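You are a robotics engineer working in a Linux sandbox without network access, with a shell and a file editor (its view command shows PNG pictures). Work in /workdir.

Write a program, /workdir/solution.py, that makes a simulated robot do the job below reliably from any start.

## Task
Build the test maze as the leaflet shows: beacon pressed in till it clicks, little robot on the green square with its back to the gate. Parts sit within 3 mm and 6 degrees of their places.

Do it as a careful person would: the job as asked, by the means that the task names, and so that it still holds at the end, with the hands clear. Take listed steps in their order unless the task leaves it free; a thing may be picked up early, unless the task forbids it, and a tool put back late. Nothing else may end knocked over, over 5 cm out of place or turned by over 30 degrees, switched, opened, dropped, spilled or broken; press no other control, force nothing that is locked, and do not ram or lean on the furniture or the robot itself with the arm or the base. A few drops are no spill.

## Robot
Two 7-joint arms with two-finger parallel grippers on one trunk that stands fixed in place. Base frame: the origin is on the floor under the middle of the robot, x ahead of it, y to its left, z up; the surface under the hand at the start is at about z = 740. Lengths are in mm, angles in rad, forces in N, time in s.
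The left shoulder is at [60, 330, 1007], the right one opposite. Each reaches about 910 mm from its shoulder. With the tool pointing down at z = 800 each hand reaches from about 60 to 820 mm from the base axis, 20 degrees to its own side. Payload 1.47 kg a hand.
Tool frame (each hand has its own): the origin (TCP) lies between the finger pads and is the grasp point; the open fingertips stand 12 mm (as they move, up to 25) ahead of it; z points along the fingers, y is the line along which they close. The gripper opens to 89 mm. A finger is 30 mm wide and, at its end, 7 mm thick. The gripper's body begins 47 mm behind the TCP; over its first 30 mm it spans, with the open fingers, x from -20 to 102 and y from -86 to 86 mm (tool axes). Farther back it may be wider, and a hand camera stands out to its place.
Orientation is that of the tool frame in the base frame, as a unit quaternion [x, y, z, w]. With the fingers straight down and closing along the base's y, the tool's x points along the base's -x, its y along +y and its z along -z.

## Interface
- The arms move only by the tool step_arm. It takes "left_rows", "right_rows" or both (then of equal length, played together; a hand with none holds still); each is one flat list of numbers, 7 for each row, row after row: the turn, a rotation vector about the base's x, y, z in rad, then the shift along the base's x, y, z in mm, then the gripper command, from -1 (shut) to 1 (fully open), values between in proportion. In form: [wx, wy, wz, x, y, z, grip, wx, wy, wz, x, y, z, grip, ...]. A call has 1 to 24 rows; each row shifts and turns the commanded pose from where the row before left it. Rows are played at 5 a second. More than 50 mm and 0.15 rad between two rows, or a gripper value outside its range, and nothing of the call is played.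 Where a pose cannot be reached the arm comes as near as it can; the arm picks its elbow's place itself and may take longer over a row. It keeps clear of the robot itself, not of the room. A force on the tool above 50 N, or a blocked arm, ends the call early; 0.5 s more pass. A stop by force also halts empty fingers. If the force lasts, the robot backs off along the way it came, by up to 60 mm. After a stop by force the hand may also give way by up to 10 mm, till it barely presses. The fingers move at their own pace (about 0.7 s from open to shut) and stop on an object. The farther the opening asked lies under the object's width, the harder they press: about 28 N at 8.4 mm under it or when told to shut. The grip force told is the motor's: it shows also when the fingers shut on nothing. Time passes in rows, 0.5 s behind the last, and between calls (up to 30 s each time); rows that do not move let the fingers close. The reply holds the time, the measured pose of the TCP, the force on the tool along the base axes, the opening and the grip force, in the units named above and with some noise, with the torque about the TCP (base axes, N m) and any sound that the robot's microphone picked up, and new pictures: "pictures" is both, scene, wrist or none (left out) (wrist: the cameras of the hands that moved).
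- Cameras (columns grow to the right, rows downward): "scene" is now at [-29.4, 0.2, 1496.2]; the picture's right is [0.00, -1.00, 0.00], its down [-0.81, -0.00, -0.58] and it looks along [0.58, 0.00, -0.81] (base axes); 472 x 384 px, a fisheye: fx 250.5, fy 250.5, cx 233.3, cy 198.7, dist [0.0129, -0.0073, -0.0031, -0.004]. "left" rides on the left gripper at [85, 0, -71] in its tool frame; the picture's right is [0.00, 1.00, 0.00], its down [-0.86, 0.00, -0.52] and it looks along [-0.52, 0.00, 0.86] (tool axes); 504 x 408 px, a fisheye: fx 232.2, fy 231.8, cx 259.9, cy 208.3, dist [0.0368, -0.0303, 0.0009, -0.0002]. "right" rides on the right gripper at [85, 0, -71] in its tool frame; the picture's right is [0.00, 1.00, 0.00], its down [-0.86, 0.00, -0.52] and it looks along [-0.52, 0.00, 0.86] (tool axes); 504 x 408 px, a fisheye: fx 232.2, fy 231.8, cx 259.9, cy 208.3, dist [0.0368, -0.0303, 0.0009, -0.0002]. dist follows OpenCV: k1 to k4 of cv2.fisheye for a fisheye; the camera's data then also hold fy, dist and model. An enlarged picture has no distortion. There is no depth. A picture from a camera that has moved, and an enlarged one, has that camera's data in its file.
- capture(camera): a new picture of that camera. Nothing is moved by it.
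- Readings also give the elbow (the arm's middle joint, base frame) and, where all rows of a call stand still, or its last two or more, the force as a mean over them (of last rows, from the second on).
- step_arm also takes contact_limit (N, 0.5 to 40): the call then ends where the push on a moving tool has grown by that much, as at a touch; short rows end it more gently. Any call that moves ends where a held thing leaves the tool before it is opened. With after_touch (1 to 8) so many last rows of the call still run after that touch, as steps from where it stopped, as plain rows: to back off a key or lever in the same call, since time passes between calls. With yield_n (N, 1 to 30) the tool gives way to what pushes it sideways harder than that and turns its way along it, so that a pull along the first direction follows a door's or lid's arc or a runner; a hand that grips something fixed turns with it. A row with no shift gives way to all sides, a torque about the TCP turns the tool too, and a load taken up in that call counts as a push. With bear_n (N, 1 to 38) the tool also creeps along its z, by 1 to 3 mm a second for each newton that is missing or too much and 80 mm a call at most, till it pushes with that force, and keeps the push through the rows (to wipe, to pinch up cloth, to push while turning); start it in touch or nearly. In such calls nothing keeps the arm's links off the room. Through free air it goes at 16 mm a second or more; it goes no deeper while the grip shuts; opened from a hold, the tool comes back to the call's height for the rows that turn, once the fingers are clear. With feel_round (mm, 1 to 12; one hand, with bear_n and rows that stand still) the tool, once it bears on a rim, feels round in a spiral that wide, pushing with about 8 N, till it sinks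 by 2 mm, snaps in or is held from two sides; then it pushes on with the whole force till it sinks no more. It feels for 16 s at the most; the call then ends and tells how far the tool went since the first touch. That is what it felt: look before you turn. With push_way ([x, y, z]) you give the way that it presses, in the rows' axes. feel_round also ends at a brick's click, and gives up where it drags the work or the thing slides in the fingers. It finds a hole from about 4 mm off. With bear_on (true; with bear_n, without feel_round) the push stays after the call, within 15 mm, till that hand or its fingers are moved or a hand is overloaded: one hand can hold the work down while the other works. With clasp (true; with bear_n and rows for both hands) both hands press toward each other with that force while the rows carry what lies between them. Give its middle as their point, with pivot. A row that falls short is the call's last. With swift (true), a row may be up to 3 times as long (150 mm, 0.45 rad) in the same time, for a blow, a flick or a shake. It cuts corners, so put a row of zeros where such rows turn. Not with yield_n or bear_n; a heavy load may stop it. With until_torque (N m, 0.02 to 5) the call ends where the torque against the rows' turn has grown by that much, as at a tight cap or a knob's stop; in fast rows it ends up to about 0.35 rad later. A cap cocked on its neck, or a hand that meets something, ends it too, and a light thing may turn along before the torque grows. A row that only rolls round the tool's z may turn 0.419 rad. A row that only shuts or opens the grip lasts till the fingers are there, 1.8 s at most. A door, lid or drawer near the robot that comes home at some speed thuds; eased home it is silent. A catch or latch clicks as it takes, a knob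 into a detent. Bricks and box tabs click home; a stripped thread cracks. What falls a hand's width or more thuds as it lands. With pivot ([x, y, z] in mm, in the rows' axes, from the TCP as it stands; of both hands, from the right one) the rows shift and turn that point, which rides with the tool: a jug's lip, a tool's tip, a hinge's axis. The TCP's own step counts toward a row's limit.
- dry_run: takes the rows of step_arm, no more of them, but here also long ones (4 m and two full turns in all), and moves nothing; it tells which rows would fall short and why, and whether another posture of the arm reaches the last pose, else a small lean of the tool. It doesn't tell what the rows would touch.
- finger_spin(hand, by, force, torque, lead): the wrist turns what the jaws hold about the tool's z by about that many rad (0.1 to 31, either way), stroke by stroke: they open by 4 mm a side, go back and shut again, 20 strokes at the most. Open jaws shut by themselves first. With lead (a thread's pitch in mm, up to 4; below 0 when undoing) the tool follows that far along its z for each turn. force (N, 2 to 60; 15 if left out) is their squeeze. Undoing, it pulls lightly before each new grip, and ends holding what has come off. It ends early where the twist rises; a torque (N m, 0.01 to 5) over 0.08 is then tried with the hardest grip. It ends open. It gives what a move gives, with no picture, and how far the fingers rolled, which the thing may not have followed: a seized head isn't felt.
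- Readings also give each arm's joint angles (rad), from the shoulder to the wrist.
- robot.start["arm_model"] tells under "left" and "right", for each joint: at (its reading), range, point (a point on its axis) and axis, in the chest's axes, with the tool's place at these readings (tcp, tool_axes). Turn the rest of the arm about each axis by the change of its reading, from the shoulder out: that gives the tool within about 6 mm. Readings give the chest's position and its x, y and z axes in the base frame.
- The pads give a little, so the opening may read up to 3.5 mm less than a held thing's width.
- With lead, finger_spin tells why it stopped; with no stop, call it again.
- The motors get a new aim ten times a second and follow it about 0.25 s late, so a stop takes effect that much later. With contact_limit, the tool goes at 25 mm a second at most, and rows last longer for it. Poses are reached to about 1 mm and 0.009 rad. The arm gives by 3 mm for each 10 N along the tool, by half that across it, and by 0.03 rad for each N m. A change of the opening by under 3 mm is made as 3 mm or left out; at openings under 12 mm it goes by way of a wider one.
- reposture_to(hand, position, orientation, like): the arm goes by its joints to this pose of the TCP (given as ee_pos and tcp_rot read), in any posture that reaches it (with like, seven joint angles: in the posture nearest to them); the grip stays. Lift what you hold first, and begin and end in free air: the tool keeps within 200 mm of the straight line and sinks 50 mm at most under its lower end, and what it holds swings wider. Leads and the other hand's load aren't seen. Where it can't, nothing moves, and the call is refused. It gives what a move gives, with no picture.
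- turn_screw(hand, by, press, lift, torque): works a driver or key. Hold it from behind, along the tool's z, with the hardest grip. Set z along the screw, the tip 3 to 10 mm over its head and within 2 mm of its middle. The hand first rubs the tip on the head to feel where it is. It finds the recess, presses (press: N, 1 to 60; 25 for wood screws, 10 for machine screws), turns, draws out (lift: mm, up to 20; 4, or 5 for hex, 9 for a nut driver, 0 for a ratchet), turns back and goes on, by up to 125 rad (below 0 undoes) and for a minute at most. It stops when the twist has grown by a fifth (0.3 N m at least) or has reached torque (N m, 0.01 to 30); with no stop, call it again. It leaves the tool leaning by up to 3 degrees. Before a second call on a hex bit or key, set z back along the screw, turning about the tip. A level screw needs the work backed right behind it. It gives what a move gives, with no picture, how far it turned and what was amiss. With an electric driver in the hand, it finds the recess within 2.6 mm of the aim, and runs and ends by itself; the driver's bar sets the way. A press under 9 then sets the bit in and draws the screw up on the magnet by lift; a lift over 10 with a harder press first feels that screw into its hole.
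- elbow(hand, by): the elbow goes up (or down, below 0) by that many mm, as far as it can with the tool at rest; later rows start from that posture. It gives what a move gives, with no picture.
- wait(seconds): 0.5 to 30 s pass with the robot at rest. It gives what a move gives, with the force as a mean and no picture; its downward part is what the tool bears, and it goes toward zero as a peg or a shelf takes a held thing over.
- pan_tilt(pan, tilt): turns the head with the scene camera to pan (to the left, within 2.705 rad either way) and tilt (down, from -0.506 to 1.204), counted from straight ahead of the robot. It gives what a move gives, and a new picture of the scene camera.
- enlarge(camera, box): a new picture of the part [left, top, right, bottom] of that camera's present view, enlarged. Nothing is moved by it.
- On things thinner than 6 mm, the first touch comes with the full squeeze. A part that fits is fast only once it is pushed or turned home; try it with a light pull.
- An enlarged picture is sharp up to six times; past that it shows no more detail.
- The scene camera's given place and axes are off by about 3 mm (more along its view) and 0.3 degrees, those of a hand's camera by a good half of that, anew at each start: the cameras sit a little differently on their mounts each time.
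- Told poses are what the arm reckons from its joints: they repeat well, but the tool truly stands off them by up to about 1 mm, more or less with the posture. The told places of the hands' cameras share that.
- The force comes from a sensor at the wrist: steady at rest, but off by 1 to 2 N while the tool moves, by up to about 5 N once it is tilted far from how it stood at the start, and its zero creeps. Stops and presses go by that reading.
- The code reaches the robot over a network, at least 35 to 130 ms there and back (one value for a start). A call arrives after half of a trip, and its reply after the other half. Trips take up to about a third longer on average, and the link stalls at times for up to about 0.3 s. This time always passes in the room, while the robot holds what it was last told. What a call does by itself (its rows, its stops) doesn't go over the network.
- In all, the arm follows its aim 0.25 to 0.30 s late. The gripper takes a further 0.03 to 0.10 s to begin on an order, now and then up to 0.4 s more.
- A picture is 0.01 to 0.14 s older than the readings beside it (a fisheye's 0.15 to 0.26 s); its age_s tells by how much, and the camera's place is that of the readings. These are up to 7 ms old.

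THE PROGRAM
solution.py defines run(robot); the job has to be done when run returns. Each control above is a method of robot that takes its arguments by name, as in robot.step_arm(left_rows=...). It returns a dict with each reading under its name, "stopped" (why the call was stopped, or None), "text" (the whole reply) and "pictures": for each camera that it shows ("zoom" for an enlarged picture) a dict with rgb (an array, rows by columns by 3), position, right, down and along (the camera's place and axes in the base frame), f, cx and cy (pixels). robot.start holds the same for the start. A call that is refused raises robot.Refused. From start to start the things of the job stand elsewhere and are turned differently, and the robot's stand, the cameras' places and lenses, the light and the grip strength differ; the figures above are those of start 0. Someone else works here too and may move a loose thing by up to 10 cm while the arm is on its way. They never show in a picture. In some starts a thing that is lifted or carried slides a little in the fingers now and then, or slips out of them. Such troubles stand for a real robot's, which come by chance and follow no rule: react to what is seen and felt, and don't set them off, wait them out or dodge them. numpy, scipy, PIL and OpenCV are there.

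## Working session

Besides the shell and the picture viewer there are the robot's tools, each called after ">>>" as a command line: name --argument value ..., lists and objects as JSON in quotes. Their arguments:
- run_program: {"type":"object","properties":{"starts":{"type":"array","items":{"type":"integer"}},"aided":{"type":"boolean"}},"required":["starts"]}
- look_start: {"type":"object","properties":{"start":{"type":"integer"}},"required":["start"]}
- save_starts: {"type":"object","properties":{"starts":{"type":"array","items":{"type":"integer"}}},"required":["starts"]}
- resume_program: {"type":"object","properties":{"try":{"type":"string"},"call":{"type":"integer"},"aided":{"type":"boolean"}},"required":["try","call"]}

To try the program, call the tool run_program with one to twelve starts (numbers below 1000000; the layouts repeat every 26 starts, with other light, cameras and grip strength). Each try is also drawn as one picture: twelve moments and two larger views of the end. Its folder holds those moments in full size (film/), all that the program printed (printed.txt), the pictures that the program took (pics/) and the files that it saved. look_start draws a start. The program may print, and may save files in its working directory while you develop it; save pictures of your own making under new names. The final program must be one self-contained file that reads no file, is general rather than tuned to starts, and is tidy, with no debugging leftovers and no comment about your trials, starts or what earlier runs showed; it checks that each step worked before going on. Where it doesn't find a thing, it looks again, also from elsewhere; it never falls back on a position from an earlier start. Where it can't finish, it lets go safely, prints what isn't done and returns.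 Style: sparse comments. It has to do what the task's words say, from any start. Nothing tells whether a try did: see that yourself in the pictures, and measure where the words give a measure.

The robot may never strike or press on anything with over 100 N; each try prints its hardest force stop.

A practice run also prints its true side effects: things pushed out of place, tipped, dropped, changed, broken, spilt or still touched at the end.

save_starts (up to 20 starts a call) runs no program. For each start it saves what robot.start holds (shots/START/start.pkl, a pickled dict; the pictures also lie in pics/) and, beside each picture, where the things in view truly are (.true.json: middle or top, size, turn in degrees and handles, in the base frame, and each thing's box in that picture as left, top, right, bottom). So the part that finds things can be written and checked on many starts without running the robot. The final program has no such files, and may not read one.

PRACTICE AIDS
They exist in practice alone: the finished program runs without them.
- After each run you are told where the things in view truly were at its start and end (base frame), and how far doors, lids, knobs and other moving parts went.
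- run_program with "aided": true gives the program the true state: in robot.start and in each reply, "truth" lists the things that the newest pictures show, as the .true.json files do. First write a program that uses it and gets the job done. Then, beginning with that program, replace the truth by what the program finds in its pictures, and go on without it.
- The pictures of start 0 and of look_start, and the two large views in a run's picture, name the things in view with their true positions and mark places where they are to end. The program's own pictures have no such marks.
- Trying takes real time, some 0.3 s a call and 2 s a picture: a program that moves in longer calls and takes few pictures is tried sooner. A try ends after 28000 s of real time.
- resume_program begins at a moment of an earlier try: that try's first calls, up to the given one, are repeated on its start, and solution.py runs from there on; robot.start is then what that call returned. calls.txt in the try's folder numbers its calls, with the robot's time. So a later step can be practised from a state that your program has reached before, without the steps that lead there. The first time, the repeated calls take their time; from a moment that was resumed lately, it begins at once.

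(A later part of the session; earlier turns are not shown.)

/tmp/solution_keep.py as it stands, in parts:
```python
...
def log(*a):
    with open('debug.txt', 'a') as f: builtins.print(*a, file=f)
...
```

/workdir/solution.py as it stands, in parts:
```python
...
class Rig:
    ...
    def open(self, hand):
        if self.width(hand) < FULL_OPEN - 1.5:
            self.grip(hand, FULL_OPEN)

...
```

```bash
cd /workdir; cat src/70_job.py | head -380
```

```text
# ---------------------------------------------------------------- the job

WALLS = [((0, 1), (1, 1)), ((2, 0), (2, 1)), ((2, 1), (2, 2)), ((1, 2), (2, 2)), ((1, 2), (1, 3)), ((2, 3), (2, 4))]
# How far each part goes down into the board or between its posts.
ENTRY = {'post': PEG, 'beacon': PEG, 'wall': HEIGHT, 'gate': HEIGHT, 'robot': 0.0}
# A wall's way into its grooves: shift toward the leading end, height over the posts, and that end's dip in degrees.
DIP = ((-1.5, 5.5, 4.5), (-1.5, 0.3, 4.5), (1.5, 0.3, 4.5), (1.5, -2.3, 0), (0, -5, 0))
MOST_MOVES, MOST_SETBACKS = 120, 12


def steps_of(walls):
    """The leaflet's steps: the kind of part, and its places in the board's frame from left to right."""
    slots = sorted((slot(*link) for link in walls), key=lambda pose: -pose[1, 3])
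    return [('post', [frame(node(*n)) for n in sorted(HOLES, key=lambda n: n[1])]), ('beacon', [frame(SOCKET)]),
            ('wall', slots[:3]), ('wall', slots[3:]), ('robot', [frame(START + 0.7 * X)]), ('gate', [slot(*GATEWAY)])]


def spot_of(goal):
    return round(goal[0, 3]), round(goal[1, 3])


class Job:
    def __init__(self, robot):
        self.rig, self.Refused = Rig(robot), robot.Refused
        self.parked = {hand: arm.postures(pointing_down((230, 480 * arm.side, 1120), 90 * arm.side)[None])[0][0]
                       for hand, arm in self.rig.arms.items()}
        self.steps = steps_of(WALLS)
        self.scene = self.planner = self.load = self.unsure_of = None
        self.calibrated, self.touch_ups, self.approaches = set(), collections.Counter(), 0
        self.surveyed = self.doubt = self.reviewed = False

    # ------------------------------------------------------------ moving

    def body(self, hand):
        """The hand and its load as boxes in the tool's frame."""
        boxes, halves = hand_boxes(self.rig.width(hand))
        if self.load and self.load.hand == hand:
            shape = SHAPES[self.load.kind]
            return np.vstack([boxes, inverse(self.load.grasp) @ shape.boxes]), np.vstack([halves, shape.halves])
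        return boxes, halves

    def travel(self, hand, joints):
        """Brings an arm to a posture through free air, with the other arm out of the way."""
        for other in HANDS:
            if other != hand:
                self.park(other)
        self.go(hand, joints)

    def park(self, hand):
        if apart(self.rig.tool(hand), self.rig.arms[hand].tool(self.parked[hand])) > 20:
            self.go(hand, self.parked[hand])

    def go(self, hand, joints):
        self.rise(hand)
        for attempt in range(4):
            try:
                start, others = self.rig.joints(hand), self.scene.things()
                for posture in self.planner.path(hand, start, joints, self.body(hand), others, not attempt):
                    stopped = self.rig.reposture(hand, posture)
                    self.check_load()
                    if stopped:
                        raise Trouble('the arm was stopped on its way')
                return
            except self.Refused:
                log('refused')
                self.rise(hand, extra=60 * (attempt + 1))
        raise Trouble('the arm refuses the way')

    def carry(self, tool):
        """Brings the load over a pose of the tool: low and straight if the arm can, else by its joints."""
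        rig, hand = self.rig, self.load.hand
        end = self.planner.hover(hand, tool, self.load.width, self.load)
        for track in self.planner.tracks(hand, rig.joints(hand), end, tool, self.body(hand), self.scene.things()):
            if rig.can_trace(hand, np.vstack([track, tool[None]])):
                stopped = rig.trace(hand, track, 22)
                self.check_load()
                log('  carried', stopped, apart(track[-1], rig.tool(hand)), rig.joints(hand) - end)
                self.doubt |= bool(stopped)
                if apart(track[-1], rig.tool(hand)) < 5:
                    return
                break
            log('  dry run fails')
        log('  by joints')
        self.go(hand, end)
        rig.rest(hand, 2)
        self.check_load()

    def settle(self, hand, pose, **options):
        """Moves straight to a pose."""
        for _ in range(3):
            stopped = self.rig.glide(hand, pose, **options)
            self.check_load()
            if stopped:
                raise Trouble('the hand met something')
            if apart(pose, self.rig.aims[hand]) < 0.2:
                return
        raise Trouble('the hand fell short')

    def push(self, hand, *poses, limit, pace):
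        """Moves through poses until a touch, and eases off there. Says whether it was stopped."""
        stopped = self.rig.glide(hand, *poses, pace=pace, contact_limit=limit)
        self.check_load()
        self.rig.ease(hand)
        return bool(stopped)

    def descend(self, hand, pose, limit=8.0, pace=5.0):
        """Goes over a pose and down to it along the pads, until a touch. Gives how far it stays short."""
        rig, up = self.rig, way_up(pose)
        over = shifted(pose, up * max((rig.aims[hand] - pose)[2, 3], 0) / up[2])
        if apart(over, rig.aims[hand]) > 0.3:
            self.settle(hand, over, pace=10)
        for _ in range(3):
            before = rig.aims[hand]
            stopped = self.push(hand, pose, limit=limit, pace=pace)
            short = (rig.aims[hand] - pose)[2, 3]
            if not stopped or short < 4 or (before - rig.aims[hand])[2, 3] < 1.5:
                break
        log('  descend', bool(stopped), (rig.tool(hand) - pose)[:3, 3])
        return short

    def bear_down(self, hand, most):
        """Pushes down till a click or a force, step by step and making up for the arm's give aside."""
        rig = self.rig
        spot, free, clicked = rig.tool(hand), rig.force(hand), rig.clicked
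        for _ in range(16):
            force = rig.force(hand) - free
            if rig.clicked != clicked or force[2] > most or (spot - rig.tool(hand))[2, 3] > 12:
                break
            aside = ((spot - rig.tool(hand))[:3, 3] + 0.4 * force) * (1, 1, 0)
            rig.shift(hand, aside - 2.5 * Z, contact_limit=20)
            log('  bear', (rig.tool(hand) - spot)[:3, 3], rig.force(hand) - free, (rig.aims[hand] - spot)[:3, 3])
        rig.ease(hand)
        self.check_load()

    def rise(self, hand, pace=12.0, extra=0.0):
        """Lifts the hand, along its pads, until it and its load are above all that is low."""
        for _ in range(4):
            tool, (boxes, halves) = self.rig.tool(hand), self.body(hand)
            lack, up = self.planner.clear_level(self.load) + extra - bottoms(tool @ boxes, halves).min(), way_up(tool)
            if lack < 5:
                return
            self.rig.shift(hand, up * lack / up[2], pace=pace)
            self.check_load()
        if lack > 20:
            raise Trouble('the hand could not rise')

    def check_load(self):
        if self.load and self.rig.width(self.load.hand) < self.rig.openings[self.load.hand] + 2:
            kind, self.unsure_of, self.load = self.load.kind, self.held()[0].middle, None
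            raise Trouble(f'the {kind} slipped out')

    # ------------------------------------------------------------ looking

    def tiles(self, camera, xs, ys, level):
        return [self.rig.look(camera, combinations(x, y, (level - 10, level + 30)))
                for x in zip(xs, xs[1:]) for y in zip(ys, ys[1:])]

    def tiled(self, camera, xs, ys, level):
        return mosaic(self.tiles(camera, xs, ys, level), level, (xs[0], xs[-1]), (min(ys), max(ys)), 0.85)

    def overview(self):
        """The whole table from the head, with both arms aside."""
        self.rig.aim_head(RNG.uniform(-0.1, 0.1) * self.doubt, 0.8)
        view = self.tiled('scene', (270, 560, 960), np.linspace(-640, 640, 5), 750)
        self.rig.gains['scene'] *= balance(view)
        return view

    def hold_camera(self, hand, eye):
        """Brings a hand's camera to about this place, looking down and outward."""
        options = combinations((110, 60, 0, -30, -60, -100, -150, -220), (0, -40), (0, 15, 22, 30, 38), (0, 45, 90))
        tools = turn(Y, -options[:, 2]) @ pointing_down((0, 0, 0), (90 - options[:, 3]) * self.rig.arms[hand].side)
        tools[:, :3, 3] = eye + options[:, :2] @ [X, Z] - (tools @ self.rig.mounts[hand])[:, :3, 3]
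        joints, cost = self.planner.reach(hand, tools, self.scene.things(), 0)
        boxes, halves = hand_boxes(FULL_OPEN)
        cost += unless(clearance(tools[:, None] @ boxes, halves, self.scene.things(), 20.0) > 19, 0)
        if not np.isfinite(cost).any():
            raise Trouble('a view is out of reach')
        self.travel(hand, joints[(cost + abs(options) @ (1 / 100, 1 / 170, 1 / 35, 1 / 20)).argmin()])
        self.rig.grip(hand, FULL_OPEN)

    def overlook(self, hand, eye, xs):
        """One side of the table from a hand's camera."""
        self.hold_camera(hand, eye)
        if hand not in self.calibrated and self.rig.calibrate(hand):
            self.calibrated.add(hand)
        view = self.tiled(hand, xs, self.rig.arms[hand].side * np.array((-60, 160, 380, 620)), self.scene.table + 10)
        view.mark(self.scene.fixtures + view.hand)
        self.rig.gains[hand] *= balance(view)
        view.known[:] = 0
        return view

    def find_board(self):
        for hand in HANDS:
            self.rig.reposture(hand, self.parked[hand])
        view = self.overview()
        grid = combinations(range(470, 780, 7), range(-231, 232, 7), [740 + SLAB], range(-12, 13, 3))
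        board = locate('board', [view], frame(grid[:, :3]) @ turn(Z, grid[:, 3]), (3, 3, 0.1, 0.02, 0.02, 1))
        if board is None:
            raise Trouble('the board is not to be seen')
        self.scene = Scene(board)
        self.scene.find_edges(view)
        self.scene.find_fixtures([view])
        self.planner = Planner(self.rig.arms, self.scene, self.parked)
        return view

    def survey(self):
        """Finds the fixtures and all loose parts afresh, from the head and from both hands."""
        overview = None if self.scene else self.find_board()
        scene, views = self.scene, []
        x, y, _ = scene.board.pose[:3, 3]
        elsewhere = RNG.uniform(-1, 1, 3) * (50, 90, 30) * (overview is None)
        for hand in HANDS:
            side = y / 2 + 160 * self.rig.arms[hand].side
            for eye, xs in (((x + 100, side, 440), (400, 680, 960)), ((440, side, 400), (260, 600))):
                views.append(self.overlook(hand, eye + elsewhere + scene.table * Z, xs))
        if overview is None:
            self.park(HANDS[-1])
            overview = self.overview()
        views = [overview] + views
        boards = [scene.follow_board([view], search=8) for view in views]
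        sure = [board for board in boards[1::2] if board is not None]
        if not sure:
            raise Trouble('the board does not show well')
        scene.move_board(levelled(np.mean(sure, 0)))
        scene.table = scene.board.pose[2, 3] - SLAB
        for view, board in zip(views, boards):
            if board is not None:
                view.pose = scene.board.pose @ inverse(board) @ view.pose
        scene.parts = scene.placed()
        scene.find_fixtures([views[0], views[1], views[3]])
        scene.discover(views)
        self.surveyed = True
        keep('survey', views, scene)
        log('survey', scene.board.pose[:3, 3], [f.kind for f in scene.fixtures], [(str(p), round(float(lean(p.pose))), round(float(p.quality), 2)) for p in scene.loose()])

    def inspect(self, hand, point, radius):
        view = self.rig.look(hand, around(point, radius, 40))
        keep('before', [view], self.scene, self.held(), draw=False, point=point, radius=radius)
        self.scene.update(view, point, radius, self.held())
        keep('inspect', [view], self.scene, self.held())

    def look_round(self, point):
        """Goes to see what lies round a point."""
        point = np.r_[point[:2], self.scene.table + SLAB]
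        hand = HANDS[int(point[1] < 0)]
        self.hold_camera(hand, point + (0, -70 * self.rig.arms[hand].side, 270) + RNG.uniform(-40, 40, 3) * (1, 1, 0))
        for radius in (170, 80):
            self.inspect(hand, point, radius)

    def sight_board(self, views):
        board = self.scene.follow_board(views, self.held())
        if board is not None:
            self.scene.move_board(board)

    def review(self):
        """Looks over the maze from either side. A part that isn't as it was left counts as loose again."""
        scene, unseen = self.scene, self.scene.placed()
        x, y, z = scene.board.pose[:3, 3]
        for hand in HANDS:
            if unseen:
                self.hold_camera(hand, np.array([x - 150, y + 10 * self.rig.arms[hand].side, z + 270]))
                views = self.tiles(hand, x + np.array([-140, 0, 140]), y + np.array([-180, 0, 180]), z + 10)
                self.sight_board(views)
                unseen = [part for part in unseen if not scene.seated(part, part.goal, views)]
                keep('review', views, scene)
        for part in unseen:
            part.goal = None
        self.doubt, self.reviewed = False, True

    def held(self):
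        if not self.load:
            return []
        return [Thing(self.load.kind, self.rig.tool(self.load.hand) @ inverse(self.load.grasp))]

    def measure_load(self):
        """Corrects the grasp by how the part shows between the fingers. Gives the view, if it showed well."""
        move = self.load
        for _ in range(2):
            part, tool = self.held()[0], self.rig.tool(move.hand)
            view = self.rig.look(move.hand, around(part.middle, part.shape.radius + 8, part.shape.radius + 4))
            pose, share = fit_held(part, view, tool[:3, :3], self.scene.things())
            log('  load', difference(pose, part.pose)[0] @ tool[:3, :3], np.degrees(difference(pose, part.pose)[1] @ tool[:3, :3]), '%.2f' % share)
            keep('load', [view], None, [Thing(part.kind, pose)], [part], self.scene)
            if share > 0.35:
                move.grasp = inverse(pose) @ tool
                return view
            self.rig.rest(move.hand, 3)
            self.check_load()
        return None

    # ------------------------------------------------------------ taking and setting down

    def find_again(self, kind, pose):
        """The loose part of a kind that is at about this pose, if there is one."""
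        for part in self.scene.loose(kind):
            off, turned = misfit(kind, part.pose, pose)
            if off < 10 and turned < 9:
                part.pose = nearest_twin(kind, part.pose, pose)
                return part
        if kind in self.scene.lacking():
            self.unsure_of = pose[:3, 3]
        return None

    def take(self, part, move):
        """Looks at a part from close by and grips it. Says whether it was where the move has it."""
        rig, hand, planned = self.rig, move.hand, part.pose
        part.misses.append(move.tool_at(planned))
        self.travel(hand, self.planner.hover(hand, move.tool_at(planned), FULL_OPEN))
        self.approaches += 1
        if self.approaches < 3:
            part.misses.pop()
        rig.grip(hand, FULL_OPEN)
        for radius in (120, part.shape.radius + 15):
            self.inspect(hand, part.middle, radius)
            part = self.find_again(move.kind, planned)
            if part is None:
                return False
            log('  seen', (part.pose - planned)[:3, 3], np.degrees(difference(part.pose, planned)[1]), '%.2f' % part.quality)
            tool, others = move.tool_at(part.pose), self.scene.things(part)
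            (gap,), (cost,) = self.planner.room(tool[None], move.width, others, WIDE_GAPS if move.swing else OPEN_GAPS)
            if not np.isfinite(cost + self.planner.table_cost(tool[None], move.width)[0]):
                return False
            if radius > 100:
                self.come_near(hand, tool)
        try:
            rig.grip(hand, move.width + 2 * gap)
            short = self.descend(hand, tool, 5, 4)
            if short > 3:
                raise Trouble(f'the fingers met something at the {part}')
            if short > 0.1:
                rig.shift(hand, way_up(tool))
            offset = (inverse(tool) @ rig.tool(hand))[:3, 3]
            rig.grip(hand, max(move.width - 10, 0))
            log('  grip', rig.width(hand), rig.force(hand))
            if not move.width - 4 < rig.width(hand) < move.width + 2:
                raise Trouble(f'the grasp of the {part} failed')
        except Trouble:
            part.misses.append(tool)
            rig.grip(hand, move.width + 2 * gap)
            raise
        self.scene.parts.remove(part)
        self.scene.handled.add(part.kind)
        self.load, self.approaches = move, 0
        move.grasp = move.grasp @ frame(offset * (1, 0, 1))
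        return True

    def come_near(self, hand, tool):
        """Lowers the open hand toward a pose as far as it stays well clear of everything."""
        boxes, halves = hand_boxes(FULL_OPEN)
        swept = [np.concatenate(pair) for pair in zip((boxes, halves), boxes_of((span(16), span(45), (-50, 25))))]
        up = way_up(tool)
        poses = shifted(tool, up * np.arange(10, (self.rig.aims[hand] - tool)[2, 3], 5)[:, None] / up[2])
        free = clearance(poses[:, None] @ swept[0], swept[1], self.scene.things(), 10, 110 * up) > 7
        if free.any() and self.descend(hand, poses[free.argmax()]) > 1:
            raise Trouble('the hand met something')

    def let_go(self):
        """Opens the fingers as far as there is room, and rises. Gives the part as it was left."""
        move, part, rig = self.load, self.held()[0], self.rig
        (gap,), _ = self.planner.room(rig.tool(move.hand)[None], move.width, self.scene.things(), RELEASE_GAPS)
        self.load = None
        # The fingers spring as they open, so at the gate the hand first leans away from the little robot.
        at_gate = move.kind == 'gate' and move.goal is not None
        if at_gate:
            rig.shift(move.hand, -3 * self.scene.board.pose[:3, 0], pace=1.5)
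        rig.grip(move.hand, move.width + 2 * max(gap, RELEASE_GAPS[-1][0]))
        if at_gate:
            rig.shift(move.hand, 2.2 * self.scene.board.pose[:3, 0], pace=1.5)
        log('  release', gap, rig.width(move.hand))
        self.scene.parts.append(part)
        self.rise(move.hand, 8)
        rig.open(move.hand)
        return part

    def set_down(self):
        """Lowers the load onto the table, if its spot is still free."""
        move, scene = self.load, self.scene
        spot = Thing(move.kind, move.target).middle
        self.inspect(move.hand, spot, 90)
        known = self.measure_load()
```

```bash
cd /workdir; cat src/70_job.py | tail -n +381
```

```text
        tool = move.target @ move.grasp
        free = min(part_clearance(move.kind, move.target[None], scene.parts)[0],
                   clearance((tool @ self.body(move.hand)[0])[None], self.body(move.hand)[1], scene.parts)[0]) > 3
        if not free or (self.descend(move.hand, shifted(tool, 8 * Z), 5) > 2 and known):
            self.planner.taken.append(spot)
            raise Trouble(f'something is in the way of the {move.kind}')
        self.measure_load()
        self.descend(move.hand, shifted(move.target @ move.grasp, -5 * Z), 3, 1)

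    def put(self):
        move, hand, self.reviewed = self.load, self.load.hand, False
        self.rise(hand, 6)
        self.carry(move.target @ move.grasp)
        if move.goal is None:
            self.set_down()
            self.inspect(hand, self.let_go().middle, 90)
        else:
            self.insert()
            if move.kind == 'beacon' and not self.rig.clicked:
                self.bear_down(hand, 25)
            self.touch_ups[spot_of(move.goal)], proud = 0, self.proud()
            self.check_place(hand, self.let_go(), move.goal, proud)

    def unload(self):
        self.rise(self.load.hand)
        self.load = self.planner.unloading(self.load, self.held()[0].pose, self.scene.things())
        self.put()

    # ------------------------------------------------------------ fitting parts in

    def aim(self):
        """Holds the load just over its place, by what the hand's camera shows of both."""
        move, rig = self.load, self.rig
        for _ in range(5):
            wide = rig.look(move.hand, around((self.scene.board.pose @ move.goal)[:3, 3] + 15 * Z, 130, 20))
            close = self.measure_load()
            if close is None:
                raise Trouble(f'the {move.kind} does not show well in the hand')
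            self.sight_board([wide, close])
            keep('aim', [wide], None, [self.scene.board] + self.held(), (), self.scene)
            seated = self.scene.board.pose @ move.goal @ move.grasp
            if not np.isfinite(self.planner.room(seated[None], move.width, self.scene.things(), RELEASE_GAPS)[1][0]):
                raise Trouble(f'the {move.kind} sits badly in the hand')
            pose = shifted(seated, (ENTRY[move.kind] + 5) * Z)
            log(' aim', (pose - rig.aims[move.hand])[:3, 3], np.degrees(difference(pose, rig.aims[move.hand])[1]))
            if apart(pose, rig.aims[move.hand]) < 3:
                self.settle(move.hand, pose)
                return
            if (pose - rig.aims[move.hand])[2, 3] > 0:
                self.settle(move.hand, pose, pace=5)
            elif self.descend(move.hand, pose) > 2:
                rig.shift(move.hand, 10 * Z)
        raise Trouble(f'the {move.kind} could not be held over its place')

    def proud(self):
        """How far the load stands above its place."""
        return (self.held()[0].pose - self.scene.board.pose @ self.load.goal)[2, 3]

    def lower(self, limit):
        """Lowers the load straight into its place, until it bears."""
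        hand = self.load.hand
        self.push(hand, shifted(self.rig.aims[hand], -(self.proud() + 3 + limit / 2) * Z), limit=limit, pace=2)
        log(' seat', limit, (self.held()[0].pose - self.scene.board.pose @ self.load.goal)[:3, 3], self.rig.force(hand))

    def plug_in(self, bias):
        """Puts a peg into its hole, feeling for the hole if it lands on the rim. Says whether it is in."""
        hand = self.load.hand
        if bias:
            self.rig.shift(hand, 2.5 * bias * unit(np.cross(self.rig.tool(hand)[:3, 1], Z)))
        self.lower(9)
        if self.proud() > 4:
            self.rig.feel_for_hole(hand)
            self.check_load()
            self.measure_load()
            log(' felt', (self.held()[0].pose - self.scene.board.pose @ self.load.goal)[:3, 3])
        return self.proud() < 4

    def slot_in(self, bias):
        """Dips one end of a wall into its groove, then levels the other into its own. Says whether it is in."""
        move = self.load
        top = self.scene.board.pose @ move.goal @ frame(HEIGHT * Z)
        end = 1 if (abs(apply(move.goal, PITCH / 2 * X[None])[0, :2]) < (PITCH, 1.5 * PITCH)).all() else -1
        way = [top @ frame((bias + shift * end, 0, z)) @ turn(Y, dip * end) @ move.grasp for shift, z, dip in DIP]
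        self.push(move.hand, *way, limit=9, pace=1.5)
        self.measure_load()
        log(' dip', bias, end, (self.held()[0].pose - top)[:3, 3], lean(self.held()[0].pose), self.rig.force(move.hand))
        if self.proud() > HEIGHT - 3 or lean(self.held()[0].pose) > 3:
            return False
        for limit in (8, 13):
            if self.proud() > 2:
                self.lower(limit)
        return self.proud() < HEIGHT - 8

    def insert(self):
        """Brings the load into its place, and tries anew where it catches."""
        move = self.load
        for bias in (0, 1.5, -1.5, 0):
            self.aim()
            if move.kind == 'robot':
                self.lower(3)
                done = self.proud() < 2.5
            else:
                done = self.plug_in(bias) if ENTRY[move.kind] == PEG else self.slot_in(bias)
            if done:
                return
            self.doubt |= self.proud() < ENTRY[move.kind] - 3
            self.rig.shift(move.hand, (ENTRY[move.kind] + 5 - self.proud()) * Z, pace=3)
            self.check_load()
        raise Trouble(f'the {move.kind} does not go in')

    def check_place(self, hand, part, goal, proud=0.0):
        """Notes a part as placed if the hand's camera shows it there and the hand didn't feel it stand proud."""
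        wide = self.rig.look(hand, around(part.middle, 130, 20))
        close = self.rig.look(hand, around(part.middle, part.shape.radius + 15, part.shape.radius))
        self.sight_board([wide, close])
        keep('placed', [close], None, [Thing(part.kind, self.scene.board.pose @ goal)], (), self.scene)
        if proud < 3.5 and self.scene.seated(part, goal, [close]):
            part.goal, part.pose = goal, self.scene.board.pose @ goal
        else:
            part.goal = None
            self.scene.update(wide, part.middle, 90)

    def standing_in(self, kind, goal):
        """The part that stands in a place, home or not, if there is one."""
        place = self.scene.board.pose @ goal
        for part in self.scene.parts:
            if part.kind == kind and misfit(kind, part.pose, place)[1] < 8:
                offset = part.middle - apply(place, part.shape.middle[None])[0]
                if norm(offset[:2]) < 4 and -3 < offset[2] < max(ENTRY[kind] - 2, 3):
                    return part
        return None

    def is_home(self, part):
        return part.goal is not None and (part.kind != 'beacon' or self.rig.clicked)

    def press_home(self, kind, goal):
        """Looks at a part that stands in its place and, unless it is home, presses on it with the shut fingers."""
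        rig, planner, part = self.rig, self.planner, self.standing_in(kind, goal)
        place, others = self.scene.board.pose @ goal, self.scene.things(part)
        top = part.shape.corners[:, 2].max() * Z
        yaws, tilts = combinations(range(0, 360, 30), (0, -10, 10, -20, 20)).T
        tools = place @ pointing_down(top, yaws) @ turn(Y, tilts) @ frame(-fingertip(0) * Z)
        costs = np.array([planner.reach(hand, tools, others, 70)[1] for hand in HANDS]) + (tilts / 12) ** 2
        costs += planner.room(tools, 0, others, RELEASE_GAPS)[1]
        if not np.isfinite(costs).any():
            raise Trouble(f'the {kind} cannot be pressed')
        k, i = np.unravel_index(costs.argmin(), costs.shape)
        hand = HANDS[k]
        self.travel(hand, planner.hover(hand, tools[i], FULL_OPEN))
        rig.grip(hand, FULL_OPEN)
        self.check_place(hand, part, goal)
        part = self.standing_in(kind, goal)
        if part and self.is_home(part):
            self.touch_ups[spot_of(goal)] = 0
        if part is None or self.is_home(part):
            return
        tool = self.scene.board.pose @ goal @ inverse(place) @ tools[i]
        rig.grip(hand, 0)
        self.descend(hand, shifted(tool, (max((part.pose - place)[2, 3], 0) + 6) * Z))
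        self.push(hand, shifted(tool, -10 * Z), limit=6, pace=1.5)
        self.bear_down(hand, 35 if kind == 'beacon' else 12)
        log(' press', (rig.tool(hand) - tool)[:3, 3], rig.force(hand), rig.clicked)
        proud = (rig.tool(hand) - tool)[2, 3]
        self.rise(hand)
        rig.open(hand)
        self.check_place(hand, part, goal, proud)

    def slide_home(self, kind, goal):
        """Grips a part that stands a little off its place and slides it there."""
        part = self.standing_in(kind, goal)
        moves, _ = self.planner.route(part, self.scene.board.pose @ goal, self.scene.things(part), 0)
        if moves and self.take(part, moves[0]):
            hand = self.load.hand
            for _ in range(3):
                pose = self.held()[0].pose
                step = np.hstack(difference(self.scene.board.pose @ goal, pose)) * (1, 1, 0, 0, 0, 1)
                log('  slide', step)
                if norm(step[:2]) + 20 * abs(step[5]) > 0.4:
                    self.settle(hand, nudged(self.rig.aims[hand], step, pose[:3, 3]), pace=1)
            self.check_place(hand, self.let_go(), goal)

    # ------------------------------------------------------------ the order of work

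    def open_places(self, step):
        kind, goals = step
        return [goal for goal in goals if spot_of(goal) not in [spot_of(part.goal) for part in self.scene.placed(kind)]]

    def aside(self, part):
        """A move into the open: to one of the part's usual rests if it can be, else level as it is."""
        kind, others = part.kind, self.scene.things(part)
        picks, level = self.planner.picks(part, others), self.scene.upright(kind, part.pose)
        moves = self.planner.set_asides(kind, picks, others, STANDING[kind] + LYING[kind])
        if not moves and level is not None:
            moves = self.planner.set_asides(kind, picks, others, [frame(R=level[:3, :3])])
        return moves[:1]

    def choose(self, step):
        """The part to move next for a step, and how."""
        scene, kind = self.scene, step[0]
        strays = [part for part in scene.loose() if scene.on_board(part)]
        for part in strays:
            moves = self.aside(part) if part.kind != kind else []
            if moves:
                return part, moves
        parts = sorted(scene.loose(kind), key=lambda part: -part.middle[1])
        for group in ([part for part in parts if part in strays], parts):
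            plans = []
            for stops, part in itertools.product((0, 2), group):
                others, rank = scene.things(part), parts.index(part)
                places = [scene.board.pose @ goal for goal in self.open_places(step)]
                gaps = part_clearance(kind, np.array(places), [p for p in scene.loose() if p in others], sweep=80 * Z)
                places = list(itertools.compress(places, gaps > 2))
                if places:
                    moves, cost = self.planner.route(part, places[min(rank, len(places) - 1)], others, stops)
                    if moves:
                        moves[-1].goal = inverse(scene.board.pose) @ moves[-1].target
                        plans.append((cost + 3 * (rank >= len(places)), part, moves))
                        if plans[-1][0] < GOOD_MOVE + stops * EXTRA_MOVE:
                            break
            if plans:
                return min(plans, key=lambda plan: plan[0])[1:]
        # Nothing can be brought as things lie, so a neighbour or a hemmed-in part is moved into the open.
        nearness = {p: min((norm(p.middle - q.middle) for q in parts if q is not p), default=np.inf)
                    for p in scene.loose()}
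        neighbours = [p for p in sorted(nearness, key=nearness.get) if nearness[p] < 150]
        for part in neighbours + [p for p in parts if distance(p.middle[None], scene.things(p))[0] < 45]:
            moves = self.aside(part)
            if moves:
                return part, moves
        if parts:
            self.unsure_of = RNG.choice(parts + strays).middle
        raise Trouble(f'no way was found to bring a {kind}')

    def unfinished(self):
        """The kind and the place of a part that stands in its place but isn't known to be home."""
        for kind, goals in self.steps:
            for goal in goals:
                part = self.standing_in(kind, goal)
                if part and not self.is_home(part) and self.touch_ups[spot_of(goal)] < 2:
                    return kind, goal
        return None

    def advance(self):
        """Does the next thing that is due. Says whether there was any."""
        if self.load:
            self.unload()
        elif not self.surveyed:
            self.survey()
        elif self.unsure_of is not None:
            point, self.unsure_of = self.unsure_of, None
            self.look_round(point)
            self.surveyed = not self.scene.lacking()
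        elif self.doubt:
            self.review()
        elif self.unfinished():
            kind, goal = self.unfinished()
            self.touch_ups[spot_of(goal)] += 1
            (self.slide_home if kind == 'robot' else self.press_home)(kind, goal)
        elif any(map(self.open_places, self.steps)):
            step = next(filter(self.open_places, self.steps))
            if not self.scene.loose(step[0]):
                self.surveyed = False
                raise Trouble(f'a {step[0]} is not to be seen')
            part, moves = self.choose(step)
            log('MOVE', part, round(lean(part.pose)), [(m.hand, int(m.width), int(m.swing), round(float(m.cost), 1)) for m in moves], self.rig.now['clock'])
            if self.take(part, moves[0]):
                if self.scene.on_board(part):
                    self.doubt = True
                    self.touch_ups.clear()
                self.put()
        elif not self.reviewed:
            self.review()
        else:
            return False
        return True

    def build(self):
        best, setbacks = 0, 0
        for _ in range(MOST_MOVES):
            try:
                if not self.advance():
                    return
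            except Exception as trouble:
                print(f'{str(trouble).capitalize()}.')
                setbacks += 1
                self.doubt = True
                self.surveyed &= setbacks % 4 > 0
            if self.scene and len(self.scene.placed()) > best:
                best, setbacks = len(self.scene.placed()), 0
            if setbacks > MOST_SETBACKS:
                return

    def leave(self):
        """Sets down what is still held, takes the hands away and tells what isn't done."""
        if self.scene is None:
            print('Nothing is built.')
            return
        for action in (self.unload, self.drop_low):
            if self.load:
                    action()
        for hand in HANDS:
            with contextlib.suppress(Trouble, self.Refused):
                self.park(hand)
        missing = collections.Counter(step[0] for step in self.steps for _ in self.open_places(step))
        if missing:
            print('Not in place: ' + ', '.join(f'{count} x {kind}' for kind, count in missing.items()) + '.')
        if not self.rig.clicked:
            print('The beacon was not heard to click.')

    def drop_low(self):
        hand, part = self.load.hand, self.held()[0]
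        self.descend(hand, shifted(self.rig.aims[hand], (self.scene.table - lowest(part.kind, part.pose)) * Z), 3, 2)
        self.let_go()


def run(robot):
    job = Job(robot)
    job.build()
    job.leave()
```

```bash
cd /workdir; pkill -f "dev/mc.py"; cp solution.py old/solution_056.py; cp -r src old/src_056; grep -c "log(" solution.py; grep -n "log(\|keep(" solution.py; python3 -c "import ast;ast.parse(open('solution.py').read())"; head -30 solution.py
```

```text
2
952:    pixels = np.log(view.image[(view.valid > 0.5) & (view.known.max(2) == 0)][::20] + 0.01)
1570:        return self[np.argsort(self.cost - 3 * np.log(RNG.random(len(self))) * RNG.random(len(self)))[:count]]
"""Builds the test maze from its leaflet: posts, beacon, walls, little robot, gate."""
import collections
import contextlib
import itertools
import re

import cv2
import numpy as np
from scipy.spatial import ConvexHull
from scipy.spatial.transform import Rotation

X, Y, Z = np.eye(3)
HANDS = ('left', 'right')
RNG = np.random.default_rng(0)


# ---------------------------------------------------------------- frames

def frame(p=(0, 0, 0), R=None):
    """A 4 x 4 pose, or a stack of them."""
    p = np.asarray(p, float)
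    R = np.eye(3) if R is None else np.asarray(R)
    T = np.zeros(np.broadcast_shapes(p.shape[:-1], R.shape[:-2]) + (4, 4))
    T[..., :3, :3], T[..., :3, 3], T[..., 3, 3] = R, p, 1
    return T


def rotation(vector):
    vector = np.asarray(vector, float)
    return Rotation.from_rotvec(vector.reshape(-1, 3)).as_matrix().reshape(vector.shape + (3,))
```

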